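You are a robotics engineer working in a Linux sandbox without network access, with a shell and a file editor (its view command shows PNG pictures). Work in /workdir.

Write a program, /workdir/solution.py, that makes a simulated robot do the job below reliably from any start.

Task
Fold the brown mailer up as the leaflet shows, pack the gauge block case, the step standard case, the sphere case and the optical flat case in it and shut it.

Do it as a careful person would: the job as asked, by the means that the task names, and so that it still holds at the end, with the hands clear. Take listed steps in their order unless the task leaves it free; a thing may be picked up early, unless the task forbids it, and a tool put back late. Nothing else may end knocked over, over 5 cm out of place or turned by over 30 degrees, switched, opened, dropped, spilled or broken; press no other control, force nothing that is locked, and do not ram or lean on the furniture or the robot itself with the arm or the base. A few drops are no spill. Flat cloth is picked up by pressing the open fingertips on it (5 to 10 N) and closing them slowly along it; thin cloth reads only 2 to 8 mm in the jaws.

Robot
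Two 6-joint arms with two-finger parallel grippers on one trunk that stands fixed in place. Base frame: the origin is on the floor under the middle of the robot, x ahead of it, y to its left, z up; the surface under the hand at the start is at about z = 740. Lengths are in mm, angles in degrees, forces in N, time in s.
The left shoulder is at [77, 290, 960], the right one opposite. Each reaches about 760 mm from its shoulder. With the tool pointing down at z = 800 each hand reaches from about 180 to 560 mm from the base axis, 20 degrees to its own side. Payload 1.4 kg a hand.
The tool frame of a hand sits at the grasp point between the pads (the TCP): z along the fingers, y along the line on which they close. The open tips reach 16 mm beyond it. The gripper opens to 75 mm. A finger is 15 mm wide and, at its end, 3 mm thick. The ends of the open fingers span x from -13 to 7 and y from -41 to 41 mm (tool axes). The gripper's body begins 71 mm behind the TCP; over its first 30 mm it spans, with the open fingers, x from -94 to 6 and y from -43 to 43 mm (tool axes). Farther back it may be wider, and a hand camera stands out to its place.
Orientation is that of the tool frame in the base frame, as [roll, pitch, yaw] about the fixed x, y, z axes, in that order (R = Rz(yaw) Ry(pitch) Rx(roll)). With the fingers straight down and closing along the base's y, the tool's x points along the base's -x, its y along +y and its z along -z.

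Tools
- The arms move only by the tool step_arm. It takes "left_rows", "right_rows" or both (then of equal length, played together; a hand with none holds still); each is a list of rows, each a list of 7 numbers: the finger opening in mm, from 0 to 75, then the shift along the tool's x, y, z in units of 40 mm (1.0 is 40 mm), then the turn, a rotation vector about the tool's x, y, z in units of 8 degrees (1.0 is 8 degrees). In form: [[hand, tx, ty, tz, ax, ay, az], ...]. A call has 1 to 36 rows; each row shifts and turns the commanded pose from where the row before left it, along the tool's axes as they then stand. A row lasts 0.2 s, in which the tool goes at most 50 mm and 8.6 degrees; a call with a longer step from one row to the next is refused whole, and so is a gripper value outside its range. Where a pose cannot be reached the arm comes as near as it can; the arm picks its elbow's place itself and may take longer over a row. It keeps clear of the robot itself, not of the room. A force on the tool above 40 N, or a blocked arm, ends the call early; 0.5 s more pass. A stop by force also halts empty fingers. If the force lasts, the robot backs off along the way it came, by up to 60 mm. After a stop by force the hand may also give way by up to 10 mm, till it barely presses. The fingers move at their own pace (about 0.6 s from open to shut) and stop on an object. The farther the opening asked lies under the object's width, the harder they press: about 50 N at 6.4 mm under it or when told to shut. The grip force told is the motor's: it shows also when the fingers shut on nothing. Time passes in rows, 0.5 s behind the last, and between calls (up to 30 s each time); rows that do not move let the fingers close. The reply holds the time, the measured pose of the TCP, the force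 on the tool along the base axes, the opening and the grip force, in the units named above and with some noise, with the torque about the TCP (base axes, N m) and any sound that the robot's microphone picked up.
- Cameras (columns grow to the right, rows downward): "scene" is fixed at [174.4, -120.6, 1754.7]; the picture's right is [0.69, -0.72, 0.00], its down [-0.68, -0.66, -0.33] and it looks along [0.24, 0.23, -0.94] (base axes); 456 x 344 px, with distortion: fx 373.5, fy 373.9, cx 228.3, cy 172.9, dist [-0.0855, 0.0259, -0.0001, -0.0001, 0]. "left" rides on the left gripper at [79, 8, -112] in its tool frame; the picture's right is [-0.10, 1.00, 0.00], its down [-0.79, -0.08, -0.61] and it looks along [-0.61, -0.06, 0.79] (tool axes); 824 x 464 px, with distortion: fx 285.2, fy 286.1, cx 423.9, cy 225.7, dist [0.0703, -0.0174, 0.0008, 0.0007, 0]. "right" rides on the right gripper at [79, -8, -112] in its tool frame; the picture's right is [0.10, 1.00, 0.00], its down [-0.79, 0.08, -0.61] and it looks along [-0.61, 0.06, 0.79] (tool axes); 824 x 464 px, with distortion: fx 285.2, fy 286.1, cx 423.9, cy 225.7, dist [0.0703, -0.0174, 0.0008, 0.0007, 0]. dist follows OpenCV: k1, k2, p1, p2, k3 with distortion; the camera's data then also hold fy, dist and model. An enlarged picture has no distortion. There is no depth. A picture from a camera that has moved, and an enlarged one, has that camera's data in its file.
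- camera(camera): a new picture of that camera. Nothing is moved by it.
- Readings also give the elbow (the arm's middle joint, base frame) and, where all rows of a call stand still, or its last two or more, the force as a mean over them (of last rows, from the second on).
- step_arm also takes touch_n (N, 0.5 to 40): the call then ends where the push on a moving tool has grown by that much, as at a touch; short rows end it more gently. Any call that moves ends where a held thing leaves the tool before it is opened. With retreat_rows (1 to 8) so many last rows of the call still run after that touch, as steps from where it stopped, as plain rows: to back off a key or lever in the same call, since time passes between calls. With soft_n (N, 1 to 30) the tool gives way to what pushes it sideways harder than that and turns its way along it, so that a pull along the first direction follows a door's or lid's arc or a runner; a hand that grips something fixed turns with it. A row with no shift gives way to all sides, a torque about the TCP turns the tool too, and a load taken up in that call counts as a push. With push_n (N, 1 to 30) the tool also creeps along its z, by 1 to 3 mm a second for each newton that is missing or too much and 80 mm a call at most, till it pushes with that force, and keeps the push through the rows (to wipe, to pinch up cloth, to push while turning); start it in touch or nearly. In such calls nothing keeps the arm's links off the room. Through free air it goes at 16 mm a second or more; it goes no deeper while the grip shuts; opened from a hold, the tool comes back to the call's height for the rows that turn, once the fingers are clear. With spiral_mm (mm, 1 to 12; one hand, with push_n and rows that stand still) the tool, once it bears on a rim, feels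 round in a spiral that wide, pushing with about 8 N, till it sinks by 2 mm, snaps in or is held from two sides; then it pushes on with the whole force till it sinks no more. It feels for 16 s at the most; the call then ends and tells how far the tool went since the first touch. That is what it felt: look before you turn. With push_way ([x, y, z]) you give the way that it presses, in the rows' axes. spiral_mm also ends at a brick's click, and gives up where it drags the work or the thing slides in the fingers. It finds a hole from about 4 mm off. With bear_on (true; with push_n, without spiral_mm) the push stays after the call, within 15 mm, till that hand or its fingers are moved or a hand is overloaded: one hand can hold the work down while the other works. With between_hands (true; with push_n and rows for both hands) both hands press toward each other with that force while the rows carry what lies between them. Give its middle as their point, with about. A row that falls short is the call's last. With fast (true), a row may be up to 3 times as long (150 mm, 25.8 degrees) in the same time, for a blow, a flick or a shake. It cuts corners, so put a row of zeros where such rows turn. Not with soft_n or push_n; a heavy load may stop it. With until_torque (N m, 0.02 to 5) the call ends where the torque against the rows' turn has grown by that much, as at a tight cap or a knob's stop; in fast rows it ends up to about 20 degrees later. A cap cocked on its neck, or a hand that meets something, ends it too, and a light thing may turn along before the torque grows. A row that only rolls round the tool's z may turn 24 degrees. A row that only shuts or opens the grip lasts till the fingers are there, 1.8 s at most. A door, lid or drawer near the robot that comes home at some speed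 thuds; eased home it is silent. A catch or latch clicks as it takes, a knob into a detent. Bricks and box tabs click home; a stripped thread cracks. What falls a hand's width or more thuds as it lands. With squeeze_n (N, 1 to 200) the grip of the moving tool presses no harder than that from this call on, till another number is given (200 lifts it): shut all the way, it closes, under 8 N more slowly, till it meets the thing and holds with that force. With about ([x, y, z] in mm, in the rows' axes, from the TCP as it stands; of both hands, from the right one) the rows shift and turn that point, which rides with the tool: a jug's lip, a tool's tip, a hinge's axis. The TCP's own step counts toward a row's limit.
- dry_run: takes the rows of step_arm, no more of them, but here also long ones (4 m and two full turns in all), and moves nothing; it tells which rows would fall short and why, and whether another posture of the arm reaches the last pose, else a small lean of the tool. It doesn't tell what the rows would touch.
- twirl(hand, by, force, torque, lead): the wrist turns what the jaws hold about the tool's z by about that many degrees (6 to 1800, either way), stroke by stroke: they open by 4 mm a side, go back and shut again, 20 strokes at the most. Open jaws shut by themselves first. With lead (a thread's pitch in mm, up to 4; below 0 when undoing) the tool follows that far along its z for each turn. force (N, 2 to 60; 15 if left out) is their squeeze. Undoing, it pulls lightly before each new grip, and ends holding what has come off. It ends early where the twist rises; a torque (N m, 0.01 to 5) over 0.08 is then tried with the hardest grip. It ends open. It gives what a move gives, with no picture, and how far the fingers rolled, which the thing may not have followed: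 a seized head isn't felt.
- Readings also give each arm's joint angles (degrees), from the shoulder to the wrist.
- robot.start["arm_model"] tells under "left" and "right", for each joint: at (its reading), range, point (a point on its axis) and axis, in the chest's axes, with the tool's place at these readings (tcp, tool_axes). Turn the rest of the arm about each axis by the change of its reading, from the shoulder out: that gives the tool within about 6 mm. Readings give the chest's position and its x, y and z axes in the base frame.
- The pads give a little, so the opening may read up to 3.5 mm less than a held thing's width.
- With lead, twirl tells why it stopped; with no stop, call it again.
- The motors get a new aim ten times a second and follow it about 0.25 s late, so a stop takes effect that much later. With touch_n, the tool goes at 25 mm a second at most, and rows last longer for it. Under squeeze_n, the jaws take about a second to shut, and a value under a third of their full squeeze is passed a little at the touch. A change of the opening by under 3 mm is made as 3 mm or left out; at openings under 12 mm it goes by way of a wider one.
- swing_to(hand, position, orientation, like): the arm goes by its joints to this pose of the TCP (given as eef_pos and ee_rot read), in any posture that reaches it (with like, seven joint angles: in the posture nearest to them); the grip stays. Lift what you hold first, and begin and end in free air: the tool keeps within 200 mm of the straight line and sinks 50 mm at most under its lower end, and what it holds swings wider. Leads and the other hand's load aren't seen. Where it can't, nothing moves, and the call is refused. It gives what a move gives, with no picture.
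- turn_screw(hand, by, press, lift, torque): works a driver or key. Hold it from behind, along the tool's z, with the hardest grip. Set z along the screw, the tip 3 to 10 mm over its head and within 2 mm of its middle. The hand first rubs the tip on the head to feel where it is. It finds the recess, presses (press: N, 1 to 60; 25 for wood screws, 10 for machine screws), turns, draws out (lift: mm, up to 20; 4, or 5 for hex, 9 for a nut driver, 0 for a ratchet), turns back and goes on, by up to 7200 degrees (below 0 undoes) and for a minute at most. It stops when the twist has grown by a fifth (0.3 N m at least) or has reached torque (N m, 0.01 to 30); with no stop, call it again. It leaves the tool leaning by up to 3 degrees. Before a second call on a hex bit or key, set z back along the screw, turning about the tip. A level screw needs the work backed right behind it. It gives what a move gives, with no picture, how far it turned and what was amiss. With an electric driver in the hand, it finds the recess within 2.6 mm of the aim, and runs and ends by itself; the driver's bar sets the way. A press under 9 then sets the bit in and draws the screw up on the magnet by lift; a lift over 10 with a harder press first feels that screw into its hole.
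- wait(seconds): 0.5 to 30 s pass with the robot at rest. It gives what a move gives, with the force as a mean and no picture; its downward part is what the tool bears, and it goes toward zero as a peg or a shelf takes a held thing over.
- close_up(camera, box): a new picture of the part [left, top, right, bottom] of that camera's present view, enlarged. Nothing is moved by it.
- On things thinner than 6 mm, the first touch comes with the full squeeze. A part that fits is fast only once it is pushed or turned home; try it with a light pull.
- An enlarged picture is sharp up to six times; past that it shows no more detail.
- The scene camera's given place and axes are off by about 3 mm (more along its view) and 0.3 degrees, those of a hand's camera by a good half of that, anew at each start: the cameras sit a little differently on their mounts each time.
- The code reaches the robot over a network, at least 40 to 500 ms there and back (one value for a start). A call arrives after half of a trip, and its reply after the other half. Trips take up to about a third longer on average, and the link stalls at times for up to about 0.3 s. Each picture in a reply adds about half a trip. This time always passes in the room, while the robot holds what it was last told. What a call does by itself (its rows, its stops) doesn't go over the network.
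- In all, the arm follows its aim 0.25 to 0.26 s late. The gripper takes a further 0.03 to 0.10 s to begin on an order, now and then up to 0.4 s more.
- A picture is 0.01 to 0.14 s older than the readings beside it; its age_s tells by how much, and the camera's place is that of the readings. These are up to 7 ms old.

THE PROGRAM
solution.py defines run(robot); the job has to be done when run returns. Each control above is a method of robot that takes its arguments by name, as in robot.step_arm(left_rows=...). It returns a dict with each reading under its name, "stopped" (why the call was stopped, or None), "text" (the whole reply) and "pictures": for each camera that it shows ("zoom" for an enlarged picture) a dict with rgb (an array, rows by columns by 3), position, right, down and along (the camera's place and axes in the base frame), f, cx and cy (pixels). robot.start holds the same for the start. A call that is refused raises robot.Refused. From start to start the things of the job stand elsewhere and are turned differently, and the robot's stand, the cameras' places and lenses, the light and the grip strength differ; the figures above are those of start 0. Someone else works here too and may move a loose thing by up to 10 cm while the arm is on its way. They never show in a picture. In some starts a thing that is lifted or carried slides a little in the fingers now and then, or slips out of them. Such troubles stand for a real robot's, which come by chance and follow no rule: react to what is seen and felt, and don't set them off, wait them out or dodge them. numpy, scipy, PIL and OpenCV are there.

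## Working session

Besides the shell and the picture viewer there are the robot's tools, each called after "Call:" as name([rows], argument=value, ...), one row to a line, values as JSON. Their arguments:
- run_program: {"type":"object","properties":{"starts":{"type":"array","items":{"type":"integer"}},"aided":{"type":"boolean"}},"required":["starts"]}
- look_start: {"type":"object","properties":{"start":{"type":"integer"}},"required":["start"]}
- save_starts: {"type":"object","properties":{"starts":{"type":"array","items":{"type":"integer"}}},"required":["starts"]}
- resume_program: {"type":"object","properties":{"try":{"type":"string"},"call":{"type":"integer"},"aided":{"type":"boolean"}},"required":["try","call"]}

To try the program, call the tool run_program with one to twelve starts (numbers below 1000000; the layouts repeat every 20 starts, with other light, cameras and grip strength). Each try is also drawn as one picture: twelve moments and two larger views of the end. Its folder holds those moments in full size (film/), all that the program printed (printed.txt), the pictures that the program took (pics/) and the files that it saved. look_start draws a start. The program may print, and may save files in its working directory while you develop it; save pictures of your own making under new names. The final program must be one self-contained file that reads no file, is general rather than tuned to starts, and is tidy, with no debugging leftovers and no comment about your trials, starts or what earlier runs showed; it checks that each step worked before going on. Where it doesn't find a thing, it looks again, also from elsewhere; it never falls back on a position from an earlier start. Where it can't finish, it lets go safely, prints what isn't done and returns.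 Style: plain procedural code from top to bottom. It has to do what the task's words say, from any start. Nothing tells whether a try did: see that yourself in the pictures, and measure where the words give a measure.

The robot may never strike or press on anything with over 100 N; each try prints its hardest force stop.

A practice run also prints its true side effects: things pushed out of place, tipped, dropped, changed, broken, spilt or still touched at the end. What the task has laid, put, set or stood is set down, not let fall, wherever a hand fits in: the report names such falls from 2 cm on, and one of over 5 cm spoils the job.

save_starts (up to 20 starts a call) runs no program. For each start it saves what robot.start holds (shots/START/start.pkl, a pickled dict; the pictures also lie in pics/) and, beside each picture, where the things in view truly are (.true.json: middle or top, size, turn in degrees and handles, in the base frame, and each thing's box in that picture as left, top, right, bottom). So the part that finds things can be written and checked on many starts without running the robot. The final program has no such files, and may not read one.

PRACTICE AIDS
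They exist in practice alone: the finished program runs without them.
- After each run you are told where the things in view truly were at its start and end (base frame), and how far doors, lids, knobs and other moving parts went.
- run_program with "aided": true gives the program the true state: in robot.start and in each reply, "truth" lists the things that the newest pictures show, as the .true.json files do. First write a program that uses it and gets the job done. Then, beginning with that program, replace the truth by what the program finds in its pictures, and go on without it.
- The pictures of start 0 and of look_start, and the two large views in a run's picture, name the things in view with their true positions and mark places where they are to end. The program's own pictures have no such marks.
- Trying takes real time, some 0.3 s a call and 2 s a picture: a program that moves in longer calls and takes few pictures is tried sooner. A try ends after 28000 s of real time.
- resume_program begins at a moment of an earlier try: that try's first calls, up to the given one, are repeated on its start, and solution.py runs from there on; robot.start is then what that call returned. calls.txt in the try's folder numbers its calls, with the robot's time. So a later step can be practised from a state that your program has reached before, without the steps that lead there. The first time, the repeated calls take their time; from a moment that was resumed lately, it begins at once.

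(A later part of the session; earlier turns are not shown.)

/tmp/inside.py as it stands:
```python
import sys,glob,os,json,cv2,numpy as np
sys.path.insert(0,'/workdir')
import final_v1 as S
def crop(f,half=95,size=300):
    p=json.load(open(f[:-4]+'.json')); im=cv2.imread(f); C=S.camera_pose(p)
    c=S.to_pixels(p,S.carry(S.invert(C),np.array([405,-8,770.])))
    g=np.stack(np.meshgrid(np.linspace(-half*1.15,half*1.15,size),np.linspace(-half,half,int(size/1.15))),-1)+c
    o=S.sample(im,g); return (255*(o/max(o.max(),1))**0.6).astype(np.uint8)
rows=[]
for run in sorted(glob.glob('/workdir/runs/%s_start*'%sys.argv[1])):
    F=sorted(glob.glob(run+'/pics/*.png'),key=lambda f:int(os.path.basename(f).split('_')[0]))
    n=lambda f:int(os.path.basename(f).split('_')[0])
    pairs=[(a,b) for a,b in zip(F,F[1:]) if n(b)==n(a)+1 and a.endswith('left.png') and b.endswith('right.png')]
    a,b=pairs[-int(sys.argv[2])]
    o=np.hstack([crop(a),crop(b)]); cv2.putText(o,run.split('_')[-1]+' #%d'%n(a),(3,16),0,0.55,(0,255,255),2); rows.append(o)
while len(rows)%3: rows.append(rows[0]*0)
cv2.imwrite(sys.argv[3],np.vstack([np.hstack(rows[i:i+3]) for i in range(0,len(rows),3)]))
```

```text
truly, at the start (base frame, mm): brown mailer middle [325.0, 10.0, 741.0], turned -111.0 degrees; gauge block case middle [376.0, 284.0, 750.0], turned 68.0 degrees; brown mailer inside top [329.0, 9.0, 743.0], turned -111.0 degrees; step standard case middle [340.0, 383.0, 749.0], turned -162.0 degrees; sphere case middle [507.0, -243.0, 752.0], turned 152.0 degrees; optical flat case middle [337.0, -289.0, 749.0], turned -121.0 degrees; brown mailer left front ear middle [288.0, 141.0, 741.0], turned to -0.0 degrees (shut 90.0, open 0.0); brown mailer right wall top middle [272.0, -130.0, 741.0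], turned to 0.0 degrees (shut 90.0, open 0.0); brown mailer right outer wall middle [284.0, -99.0, 741.0], turned to -0.0 degrees (shut 90.0, open 0.0); brown mailer right back ear middle [363.0, -120.0, 741.0], turned to 0.0 degrees (shut 90.0, open 0.0); brown mailer right inner wall middle [261.0, -159.0, 741.0], turned to 0.0 degrees (shut 90.0, open 0.0); brown mailer left outer wall middle [367.0, 120.0, 741.0], turned to -0.0 degrees (shut 90.0, open 0.0); brown mailer left wall top middle [378.0, 151.0, 741.0], turned to 0.0 degrees (shut 90.0, open 0.0); brown mailer front wall middle [248.0, 40.0, 741.0], turned to 0.0 degrees (shut 90.0, open 0.0); brown mailer left inner wall middle [390.0, 180.0, 741.0], turned to 0.0 degrees (shut 90.0, open 0.0); brown mailer right front ear middle [211.0, -62.0, 741.0], turned to -0.0 degrees (shut 90.0, open 0.0)
truly, at the end (base frame, mm): brown mailer left wall top middle [410.0, 79.0, 800.0], turned to 88.3 degrees (shut 90.0, open 0.0); brown mailer right wall top middle [410.0, -92.0, 800.0], turned to 80.5 degrees (shut 90.0, open 0.0); brown mailer left outer wall middle [410.0, 82.0, 771.0], turned to 89.5 degrees (shut 90.0, open 0.0); brown mailer left lid wing middle [411.0, 70.0, 776.0], turned to 92.8 degrees (shut 90.0, open 0.0); brown mailer left inner wall middle [410.0, 75.0, 771.0], turned to 91.3 degrees (shut 90.0, open 0.0); brown mailer right outer wall middle [410.0, -95.0, 771.0], turned to 89.6 degrees (shut 90.0, open 0.0); brown mailer right inner wall middle [410.0, -88.0, 772.0], turned to 98.7 degrees (shut 90.0, open 0.0); brown mailer right lid wing middle [411.0, -82.0, 776.0], turned to 93.9 degrees (shut 90.0, open 0.0); brown mailer lid middle [411.0, -6.0, 797.0], turned to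 91.5 degrees (shut 90.0, open 0.0); brown mailer front wall middle [356.0, -7.0, 770.0], turned to 89.4 degrees (shut 90.0, open 0.0); brown mailer tuck flap middle [359.0, -7.0, 769.0], turned to 88.0 degrees (shut 90.0, open 0.0); brown mailer back wall middle [464.0, -6.0, 771.0], turned to 91.0 degrees (shut 90.0, open 0.0); red stop ring middle [395.0, -470.0, 750.0], turned -90.0 degrees; probe hood middle [485.0, -470.0, 772.0], turned -90.0 degrees; leaflet middle [743.0, 5.0, 873.0], turned -90.0 degrees
truly, parts that move: brown mailer left front ear turns from 90 (shut) to 0 (open) degrees: -0 at the start, -8.5 to 149.4 on the way, 89.5 at the end; brown mailer right wall top turns from 90 (shut) to 0 (open) degrees: 0 at the start, -0.2 to 104.3 on the way, 80.5 at the end; brown mailer right outer wall turns from 90 (shut) to 0 (open) degrees: -0 at the start, -0.1 to 90.8 on the way, 89.6 at the end; brown mailer right back ear turns from 90 (shut) to 0 (open) degrees: 0 at the start, -1.1 to 145.4 on the way, 89.5 at the end; brown mailer right inner wall turns from 90 (shut) to 0 (open) degrees: 0 at the start, 0 to 110.8 on the way, 98.7 at the end; brown mailer left outer wall turns from 90 (shut) to 0 (open) degrees: -0 at the start, -0 to 90.5 on the way, 89.5 at the end; brown mailer left wall top turns from 90 (shut) to 0 (open) degrees: 0 at the start, -0.2 to 103.5 on the way, 88.3 at the end; brown mailer front wall turns from 90 (shut) to 0 (open) degrees: 0 at the start, 0 to 137.8 on the way, 89.4 at the end
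The mailer is folded, packed and shut.

start 213: the program ran to its end; ended at 1456 s after 795 calls; force stops 0; side effects: none; picture: runs/092_start213/film.png
truly, at the start (base frame, mm): brown mailer middle [435.0, 138.0, 741.0], turned -97.0 degrees; gauge block case middle [660.0, 283.0, 750.0], turned 143.0 degrees; brown mailer inside top [439.0, 137.0, 743.0], turned -97.0 degrees; step standard case middle [594.0, 370.0, 749.0], turned 40.0 degrees; sphere case middle [527.0, -215.0, 752.0], turned 65.0 degrees; optical flat case middle [548.0, -144.0, 749.0], turned -16.0 degrees; scratched gold lens middle [395.0, -450.0, 750.0], turned -90.0 degrees; brown mailer left front ear middle [367.0, 256.0, 741.0], turned to -0.0 degrees (shut 90.0, open 0.0); brown mailer left outer wall middle [449.0, 254.0, 741.0], turned to -0.0 degrees (shut 90.0, open 0.0); blue lens middle [415.0, -370.0, 750.0], turned -90.0 degrees; brown mailer left wall top middle [453.0, 286.0, 741.0], turned to 0.0 degrees (shut 90.0, open 0.0); brown mailer front wall middle [353.0, 148.0, 741.0], turned to 0.0 degrees (shut 90.0, open 0.0); brown mailer left inner wall middle [457.0, 318.0, 741.0], turned to 0.0 degrees (shut 90.0, open 0.0); red stop ring middle [495.0, -370.0, 750.0], turned -90.0 degrees; brown mailer left back ear middle [529.0, 235.0, 741.0], turned to 0.0 degrees (shut 90.0, open 0.0); brown mailer back wall middle [517.0, 127.0, 741.0], turned to -0.0 degrees (shut 90.0, open 0.0)
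truly, at the end (base frame, mm): brown mailer left wall top middle [401.0, 58.0, 800.0], turned to 85.1 degrees (shut 90.0, open 0.0); brown mailer right wall top middle [412.0, -112.0, 799.0], turned to 93.0 degrees (shut 90.0, open 0.0); brown mailer left outer wall middle [401.0, 61.0, 771.0], turned to 89.5 degrees (shut 90.0, open 0.0); brown mailer right outer wall middle [413.0, -115.0, 771.0], turned to 89.5 degrees (shut 90.0, open 0.0); brown mailer left lid wing middle [403.0, 49.0, 776.0], turned to 91.7 degrees (shut 90.0, open 0.0); brown mailer left inner wall middle [401.0, 54.0, 772.0], turned to 94.2 degrees (shut 90.0, open 0.0); brown mailer right lid wing middle [413.0, -104.0, 776.0], turned to 89.5 degrees (shut 90.0, open 0.0); brown mailer right inner wall middle [412.0, -108.0, 771.0], turned to 86.2 degrees (shut 90.0, open 0.0); blue lens middle [415.0, -370.0, 750.0], turned -90.0 degrees; brown mailer lid middle [407.0, -27.0, 797.0], turned to 91.5 degrees (shut 90.0, open 0.0); red stop ring middle [495.0, -370.0, 750.0], turned -90.0 degrees; brown mailer front wall middle [353.0, -31.0, 770.0], turned to 89.4 degrees (shut 90.0, open 0.0); brown mailer tuck flap middle [356.0, -30.0, 769.0], turned to 88.1 degrees (shut 90.0, open 0.0); scratched gold lens middle [395.0, -450.0, 750.0], turned -90.0 degrees; brown mailer back wall middle [460.0, -24.0, 771.0], turned to 91.0 degrees (shut 90.0, open 0.0); probe hood middle [585.0, -370.0, 772.0], turned -90.0 degrees
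truly, parts that move: brown mailer left front ear turns from 90 (shut) to 0 (open) degrees: -0 at the start, -9.2 to 139.9 on the way, 89.5 at the end; brown mailer left outer wall turns from 90 (shut) to 0 (open) degrees: -0 at the start, -0.1 to 90.4 on the way, 89.5 at the end; brown mailer left wall top turns from 90 (shut) to 0 (open) degrees: 0 at the start, -0.2 to 106 on the way, 85.1 at the end; brown mailer front wall turns from 90 (shut) to 0 (open) degrees: 0 at the start, 0 to 138.2 on the way, 89.4 at the end; brown mailer left inner wall turns from 90 (shut) to 0 (open) degrees: 0 at the start, -5.7 to 109.6 on the way, 94.2 at the end; brown mailer left back ear turns from 90 (shut) to 0 (open) degrees: 0 at the start, -11 to 155.8 on the way, 89.5 at the end; brown mailer back wall turns from 90 (shut) to 0 (open) degrees: -0 at the start, -0.1 to 139.8 on the way, 91 at the end; brown mailer left lid wing turns from 90 (shut) to 0 (open) degrees: 0 at the start, 0 to 153.8 on the way, 91.7 at the end
The mailer is folded, packed and shut.

start 216: the program ran to its end; ended at 1607 s after 820 calls; force stops 0; side effects: none; picture: runs/092_start216/film.png
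truly, at the start (base frame, mm): brown mailer middle [432.0, 112.0, 741.0], turned -112.0 degrees; gauge block case middle [475.0, 403.0, 750.0], turned 82.0 degrees; brown mailer inside top [436.0, 110.0, 743.0], turned -112.0 degrees; step standard case middle [320.0, 354.0, 749.0], turned 74.0 degrees; sphere case middle [535.0, -164.0, 752.0], turned 118.0 degrees; optical flat case middle [372.0, -219.0, 749.0], turned -36.0 degrees; brown mailer front wall middle [355.0, 143.0, 741.0], turned to 0.0 degrees (shut 90.0, open 0.0); brown mailer left front ear middle [397.0, 243.0, 741.0], turned to -0.0 degrees (shut 90.0, open 0.0); brown mailer right inner wall middle [364.0, -57.0, 741.0], turned to 0.0 degrees (shut 90.0, open 0.0); brown mailer right front ear middle [316.0, 42.0, 741.0], turned to -0.0 degrees (shut 90.0, open 0.0); brown mailer right wall top middle [376.0, -27.0, 741.0], turned to 0.0 degrees (shut 90.0, open 0.0); brown mailer right outer wall middle [388.0, 3.0, 741.0], turned to -0.0 degrees (shut 90.0, open 0.0); brown mailer left outer wall middle [476.0, 221.0, 741.0], turned to -0.0 degrees (shut 90.0, open 0.0); brown mailer left wall top middle [488.0, 251.0, 741.0], turned to 0.0 degrees (shut 90.0, open 0.0); brown mailer left inner wall middle [500.0, 280.0, 741.0], turned to 0.0 degrees (shut 90.0, open 0.0); brown mailer right back ear middle [467.0, -20.0, 741.0], turned to 0.0 degrees (shut 90.0, open 0.0)
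truly, at the end (base frame, mm): brown mailer left wall top middle [413.0, 67.0, 800.0], turned to 83.9 degrees (shut 90.0, open 0.0); brown mailer right wall top middle [417.0, -103.0, 800.0], turned to 82.0 degrees (shut 90.0, open 0.0); brown mailer left outer wall middle [412.0, 70.0, 771.0], turned to 89.5 degrees (shut 90.0, open 0.0); brown mailer left lid wing middle [414.0, 58.0, 776.0], turned to 91.3 degrees (shut 90.0, open 0.0); brown mailer left inner wall middle [413.0, 63.0, 772.0], turned to 95.4 degrees (shut 90.0, open 0.0); brown mailer right outer wall middle [417.0, -107.0, 771.0], turned to 89.6 degrees (shut 90.0, open 0.0); brown mailer right lid wing middle [418.0, -95.0, 776.0], turned to 90.6 degrees (shut 90.0, open 0.0); brown mailer right inner wall middle [417.0, -100.0, 772.0], turned to 97.3 degrees (shut 90.0, open 0.0); brown mailer lid middle [415.0, -18.0, 797.0], turned to 91.3 degrees (shut 90.0, open 0.0); blue lens middle [365.0, -420.0, 750.0], turned -90.0 degrees; red stop ring middle [445.0, -420.0, 750.0], turned -90.0 degrees; brown mailer front wall middle [361.0, -20.0, 770.0], turned to 89.2 degrees (shut 90.0, open 0.0); brown mailer tuck flap middle [364.0, -20.0, 769.0], turned to 88.2 degrees (shut 90.0, open 0.0); brown mailer back wall middle [468.0, -17.0, 771.0], turned to 91.2 degrees (shut 90.0, open 0.0); probe hood middle [535.0, -420.0, 772.0], turned -90.0 degrees; leaflet middle [796.0, 60.0, 873.0], turned -90.0 degrees
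truly, parts that move: brown mailer front wall turns from 90 (shut) to 0 (open) degrees: 0 at the start, 0 to 138.4 on the way, 89.2 at the end; brown mailer left front ear turns from 90 (shut) to 0 (open) degrees: -0 at the start, -9.7 to 154.3 on the way, 89.5 at the end; brown mailer right inner wall turns from 90 (shut) to 0 (open) degrees: 0 at the start, -10.3 to 111.4 on the way, 97.3 at the end; brown mailer right front ear turns from 90 (shut) to 0 (open) degrees: -0 at the start, -7.3 to 148.9 on the way, 89.5 at the end; brown mailer right wall top turns from 90 (shut) to 0 (open) degrees: 0 at the start, -0.3 to 107.8 on the way, 82 at the end; brown mailer right outer wall turns from 90 (shut) to 0 (open) degrees: -0 at the start, -0.1 to 90.5 on the way, 89.6 at the end; brown mailer left outer wall turns from 90 (shut) to 0 (open) degrees: -0 at the start, -0 to 90.4 on the way, 89.5 at the end; brown mailer left wall top turns from 90 (shut) to 0 (open) degrees: 0 at the start, -0.2 to 106.7 on the way, 83.9 at the end
The mailer is folded, packed and shut.

start 218: the program ran to its end; ended at 1839 s after 908 calls; force stops 0; side effects: none; picture: runs/092_start218/film.png
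truly, at the start (base frame, mm): brown mailer middle [391.0, 29.0, 741.0], turned -125.0 degrees; gauge block case middle [358.0, 322.0, 750.0], turned -27.0 degrees; brown mailer inside top [394.0, 27.0, 743.0], turned -125.0 degrees; step standard case middle [520.0, 373.0, 749.0], turned 106.0 degrees; sphere case middle [363.0, -320.0, 752.0], turned 50.0 degrees; optical flat case middle [338.0, -235.0, 749.0], turned -96.0 degrees; brown mailer right wall top middle [304.0, -93.0, 741.0], turned to 0.0 degrees (shut 90.0, open 0.0); brown mailer right outer wall middle [322.0, -66.0, 741.0], turned to -0.0 degrees (shut 90.0, open 0.0); brown mailer right inner wall middle [285.0, -118.0, 741.0], turned to 0.0 degrees (shut 90.0, open 0.0); brown mailer right back ear middle [394.0, -106.0, 741.0], turned to 0.0 degrees (shut 90.0, open 0.0); brown mailer right front ear middle [261.0, -12.0, 741.0], turned to -0.0 degrees (shut 90.0, open 0.0); brown mailer right lid wing middle [468.0, -146.0, 741.0], turned to 0.0 degrees (shut 90.0, open 0.0); brown mailer back wall middle [458.0, -19.0, 741.0], turned to -0.0 degrees (shut 90.0, open 0.0); brown mailer front wall middle [323.0, 77.0, 741.0], turned to 0.0 degrees (shut 90.0, open 0.0); brown mailer left front ear middle [387.0, 165.0, 741.0], turned to -0.0 degrees (shut 90.0, open 0.0); brown mailer lid middle [524.0, -66.0, 741.0], turned to -0.0 degrees (shut 90.0, open 0.0)
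truly, at the end (base frame, mm): brown mailer left wall top middle [390.0, 109.0, 800.0], turned to 90.2 degrees (shut 90.0, open 0.0); brown mailer right wall top middle [345.0, -56.0, 800.0], turned to 82.9 degrees (shut 90.0, open 0.0); brown mailer left outer wall middle [390.0, 112.0, 771.0], turned to 89.5 degrees (shut 90.0, open 0.0); brown mailer right outer wall middle [344.0, -59.0, 771.0], turned to 89.6 degrees (shut 90.0, open 0.0); brown mailer left lid wing middle [388.0, 99.0, 776.0], turned to 95.3 degrees (shut 90.0, open 0.0); brown mailer left inner wall middle [389.0, 105.0, 771.0], turned to 89.1 degrees (shut 90.0, open 0.0); brown mailer right inner wall middle [346.0, -52.0, 772.0], turned to 96.4 degrees (shut 90.0, open 0.0); brown mailer right lid wing middle [348.0, -46.0, 776.0], turned to 94.2 degrees (shut 90.0, open 0.0); brown mailer lid middle [368.0, 27.0, 797.0], turned to 91.2 degrees (shut 90.0, open 0.0); brown mailer front wall middle [315.0, 41.0, 770.0], turned to 89.1 degrees (shut 90.0, open 0.0); brown mailer tuck flap middle [318.0, 40.0, 769.0], turned to 88.3 degrees (shut 90.0, open 0.0); brown mailer back wall middle [419.0, 13.0, 771.0], turned to 91.3 degrees (shut 90.0, open 0.0); red stop ring middle [395.0, -470.0, 750.0], turned -90.0 degrees; probe hood middle [485.0, -470.0, 772.0], turned -90.0 degrees
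truly, parts that move: brown mailer right wall top turns from 90 (shut) to 0 (open) degrees: 0 at the start, -0.4 to 102.9 on the way, 82.9 at the end; brown mailer right outer wall turns from 90 (shut) to 0 (open) degrees: -0 at the start, -0.1 to 91.6 on the way, 89.6 at the end; brown mailer right inner wall turns from 90 (shut) to 0 (open) degrees: 0 at the start, -4.6 to 112.2 on the way, 96.4 at the end; brown mailer right back ear turns from 90 (shut) to 0 (open) degrees: 0 at the start, -1.1 to 152.4 on the way, 89.5 at the end; brown mailer right front ear turns from 90 (shut) to 0 (open) degrees: -0 at the start, -8.4 to 153.6 on the way, 89.5 at the end; brown mailer right lid wing turns from 90 (shut) to 0 (open) degrees: 0 at the start, 0 to 157.8 on the way, 94.2 at the end; brown mailer back wall turns from 90 (shut) to 0 (open) degrees: -0 at the start, -0 to 139.3 on the way, 91.3 at the end; brown mailer front wall turns from 90 (shut) to 0 (open) degrees: 0 at the start, 0 to 138.8 on the way, 89.1 at the end
The mailer is folded, packed and shut.
```

```bash
cd /workdir && python3 /tmp/inside.py 092 3 pics/in.png; python3 /tmp/inside.py 092 1 pics/end.png; ls -la solution.py pics/in.png pics/end.png; python3 -m py_compile solution.py && echo compiled; grep -nE "truth|open\(|imread|pickle|imwrite" solution.py | head
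```

```text
-rw-r--r-- 1 agent agent 2572812 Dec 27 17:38 pics/end.png
-rw-r--r-- 1 agent agent 2700047 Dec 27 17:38 pics/in.png
-rw-r--r-- 1 agent agent   88883 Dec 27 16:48 solution.py
compiled
```

View /workdir/pics/in.png

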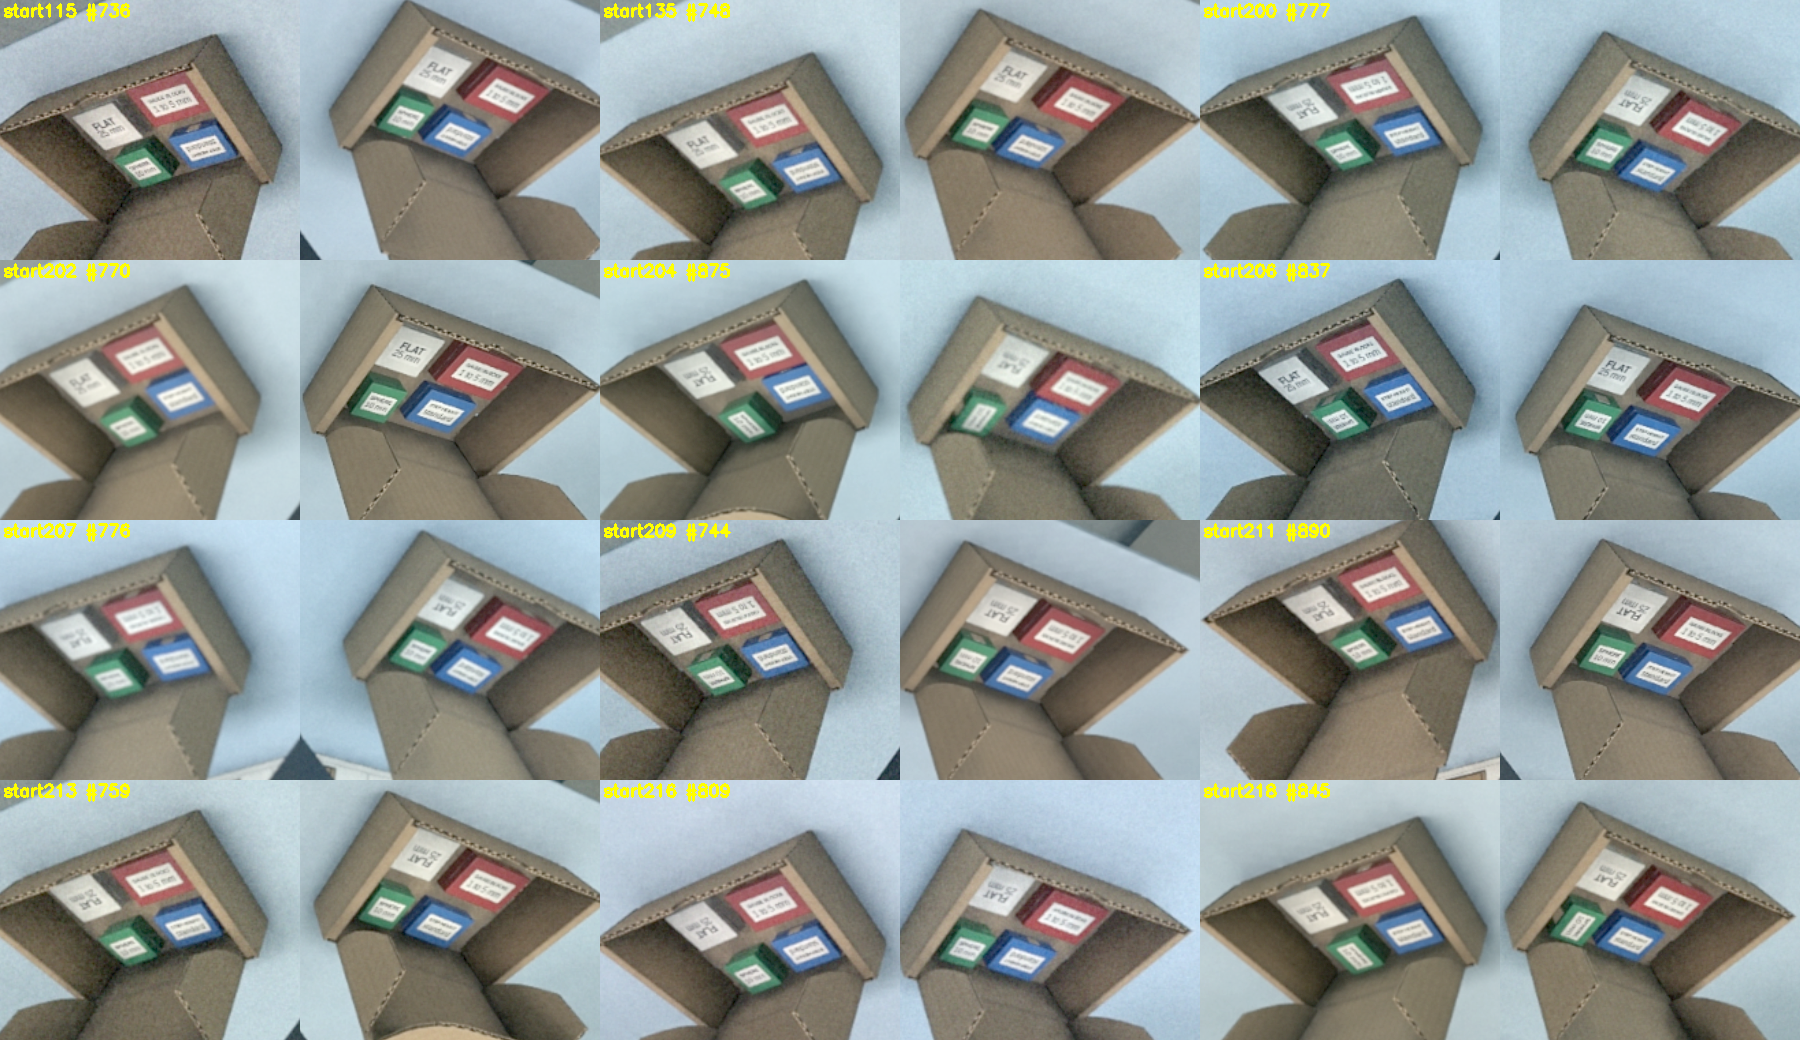

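View /workdir/pics/end.png

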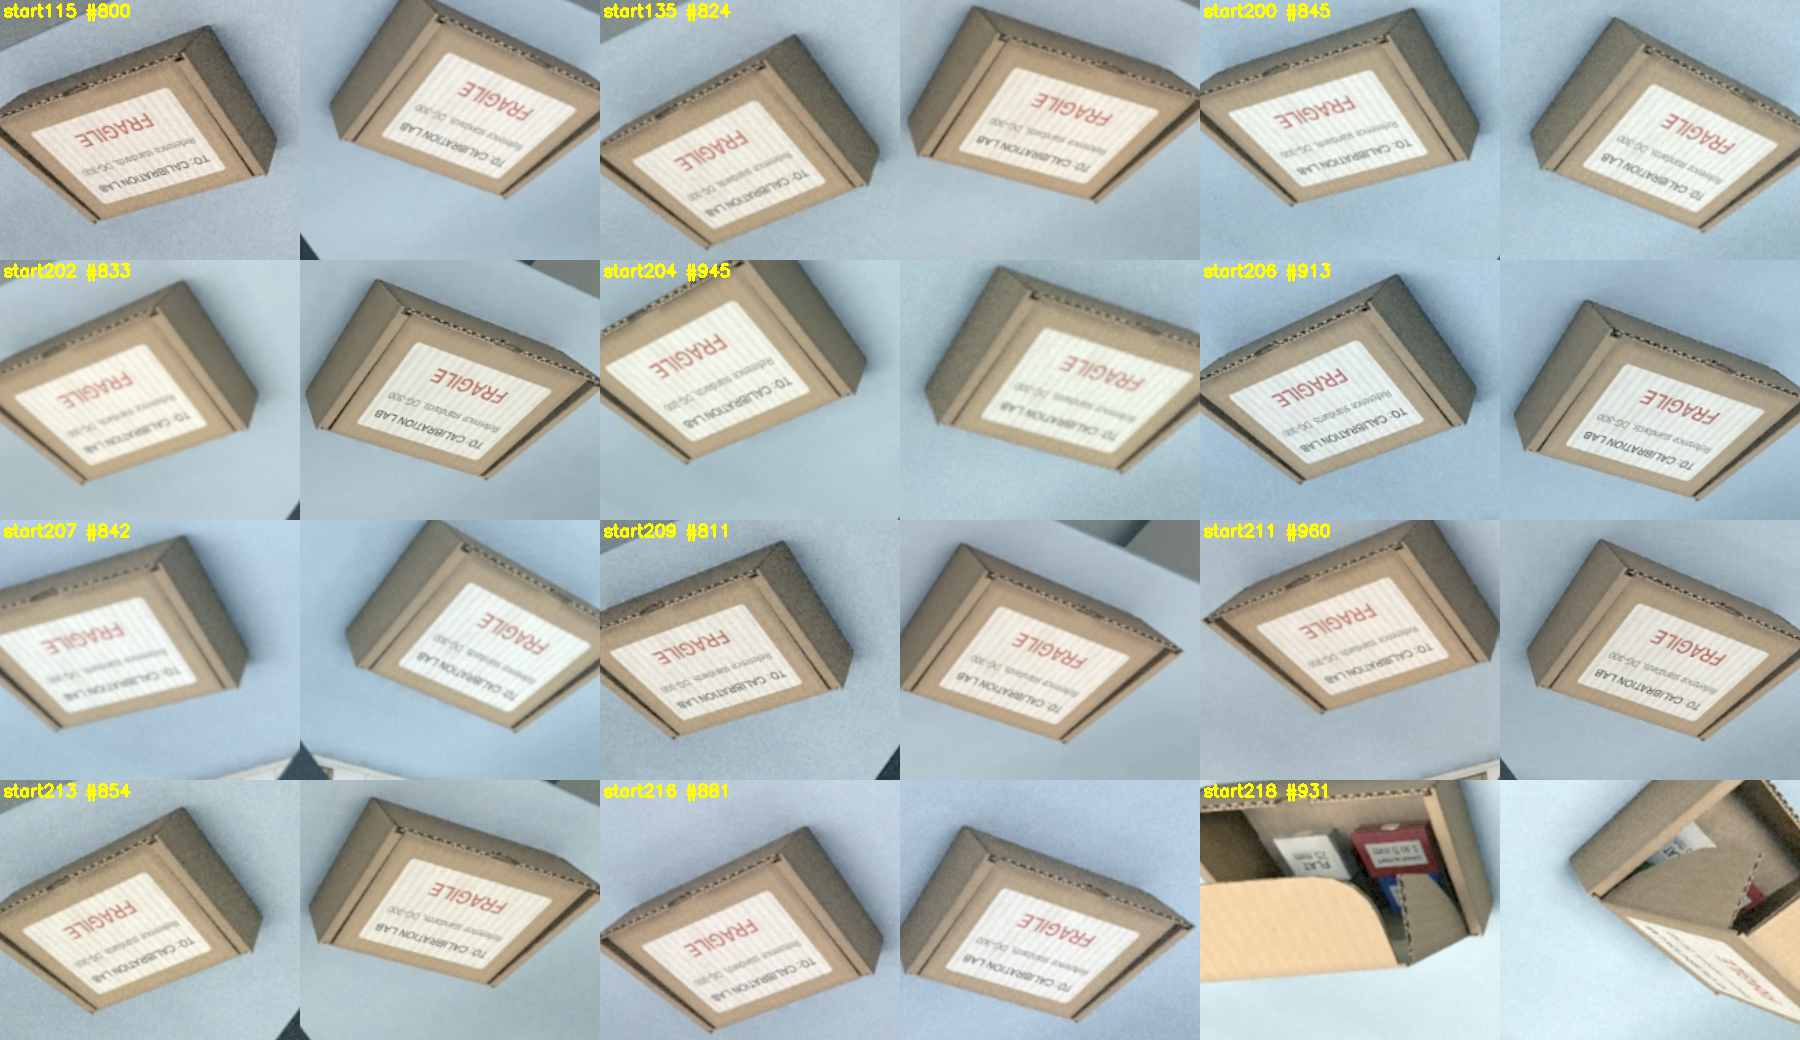

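```bash
cd /workdir && cat /tmp/inside.py; ls -d */*092* */*/*092* 2>/dev/null | head -20; D=$(ls -d */*092*218* */*092*/*218* 2>/dev/null | head -1); echo "D=$D"; ls $D; ls $D/pics | grep png | tail -14; ls $D/film; tail -5 $D/calls.txt | cut -c1-200; cat $D/printed.txt | tail
```

```text
import sys,glob,os,json,cv2,numpy as np
sys.path.insert(0,'/workdir')
import final_v1 as S
def crop(f,half=95,size=300):
    p=json.load(open(f[:-4]+'.json')); im=cv2.imread(f); C=S.camera_pose(p)
    c=S.to_pixels(p,S.carry(S.invert(C),np.array([405,-8,770.])))
    g=np.stack(np.meshgrid(np.linspace(-half*1.15,half*1.15,size),np.linspace(-half,half,int(size/1.15))),-1)+c
    o=S.sample(im,g); return (255*(o/max(o.max(),1))**0.6).astype(np.uint8)
rows=[]
for run in sorted(glob.glob('/workdir/runs/%s_start*'%sys.argv[1])):
    F=sorted(glob.glob(run+'/pics/*.png'),key=lambda f:int(os.path.basename(f).split('_')[0]))
    n=lambda f:int(os.path.basename(f).split('_')[0])
    pairs=[(a,b) for a,b in zip(F,F[1:]) if n(b)==n(a)+1 and a.endswith('left.png') and b.endswith('right.png')]
    a,b=pairs[-int(sys.argv[2])]
    o=np.hstack([crop(a),crop(b)]); cv2.putText(o,run.split('_')[-1]+' #%d'%n(a),(3,16),0,0.55,(0,255,255),2); rows.append(o)
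while len(rows)%3: rows.append(rows[0]*0)
cv2.imwrite(sys.argv[3],np.vstack([np.hstack(rows[i:i+3]) for i in range(0,len(rows),3)]))
runs/092_start115
runs/092_start135
runs/092_start200
runs/092_start202
runs/092_start204
runs/092_start206
runs/092_start207
runs/092_start209
runs/092_start211
runs/092_start213
runs/092_start216
runs/092_start218
D=runs/092_start218
calls.txt
film
film.png
pics
printed.txt
solution.py
816_left.png
817_right.png
819_left.png
845_left.png
846_right.png
848_left.png
878_left.png
879_right.png
881_right.png
931_left.png
932_right.png
934_right.png
969_left.png
971_right.png
00_0s.png
01_47s.png
02_88s.png
03_184s.png
04_299s.png
05_455s.png
06_636s.png
07_874s.png
08_1078s.png
09_1328s.png
10_1555s.png
11_1839s.png
904 1835.7 s step_arm
905 1836.8 s swing_to
906 1838.2 s step_arm
907 1838.5 s camera
908 1839.0 s camera
The mailer is folded, packed and shut.
```

```bash
cd /workdir && python3 -c "
import cv2,numpy as np
a=cv2.imread('runs/092_start218/pics/969_left.png');b=cv2.imread('runs/092_start218/pics/971_right.png')
cv2.imwrite('pics/end218.png',np.hstack([a,b]))"; cmp solution.py runs/092_start218/solution.py && echo same_program
```

```text
same_program
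```

View /workdir/runs/092_start218/film.png

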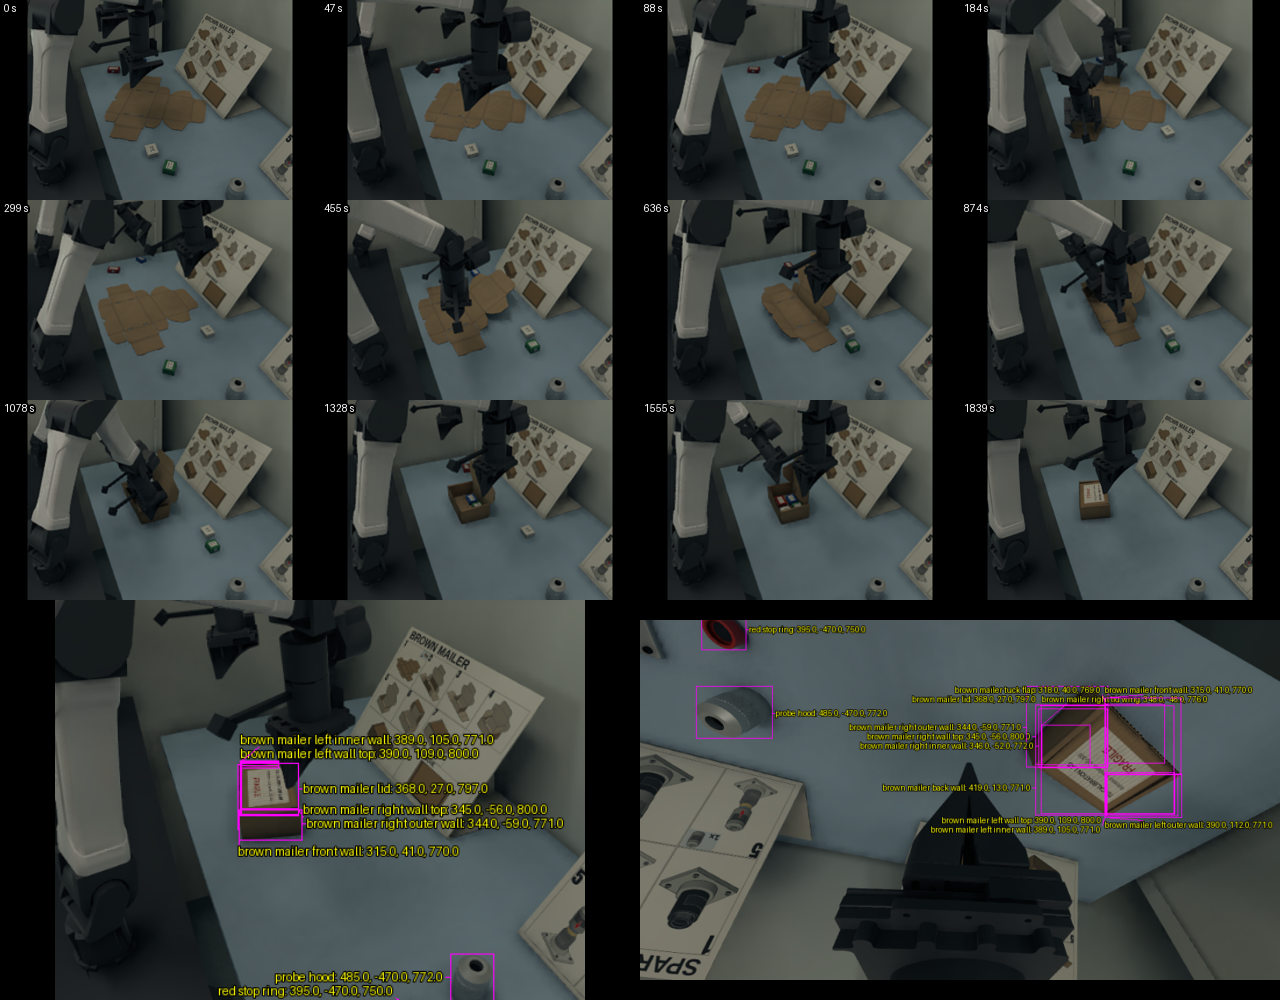

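View /workdir/pics/end218.png

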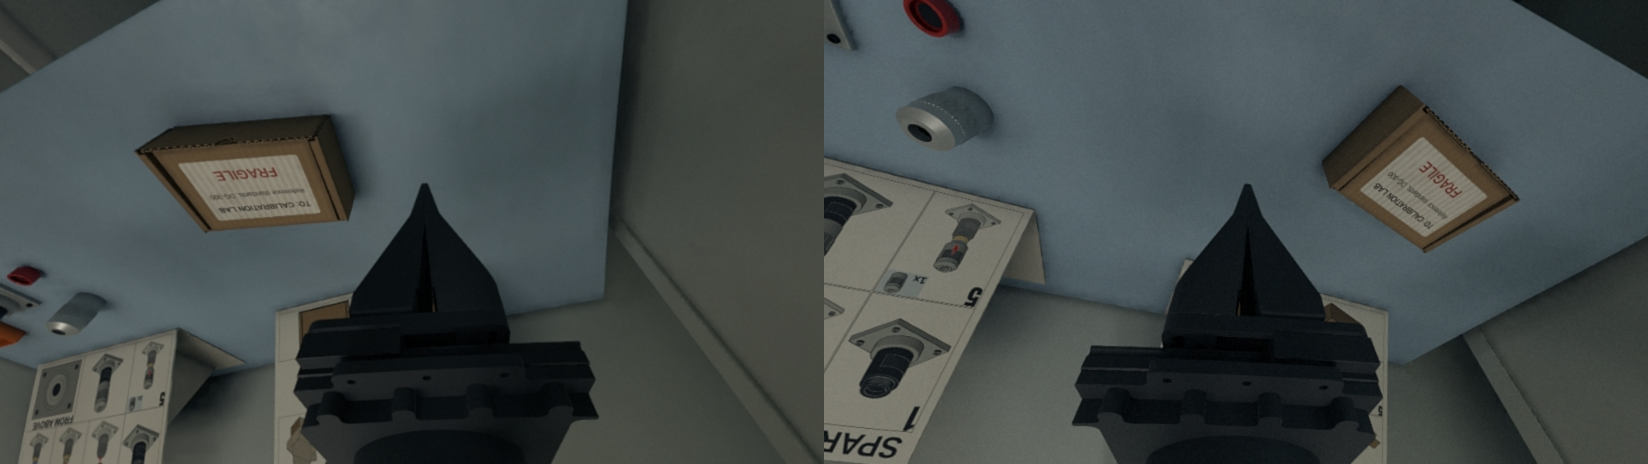

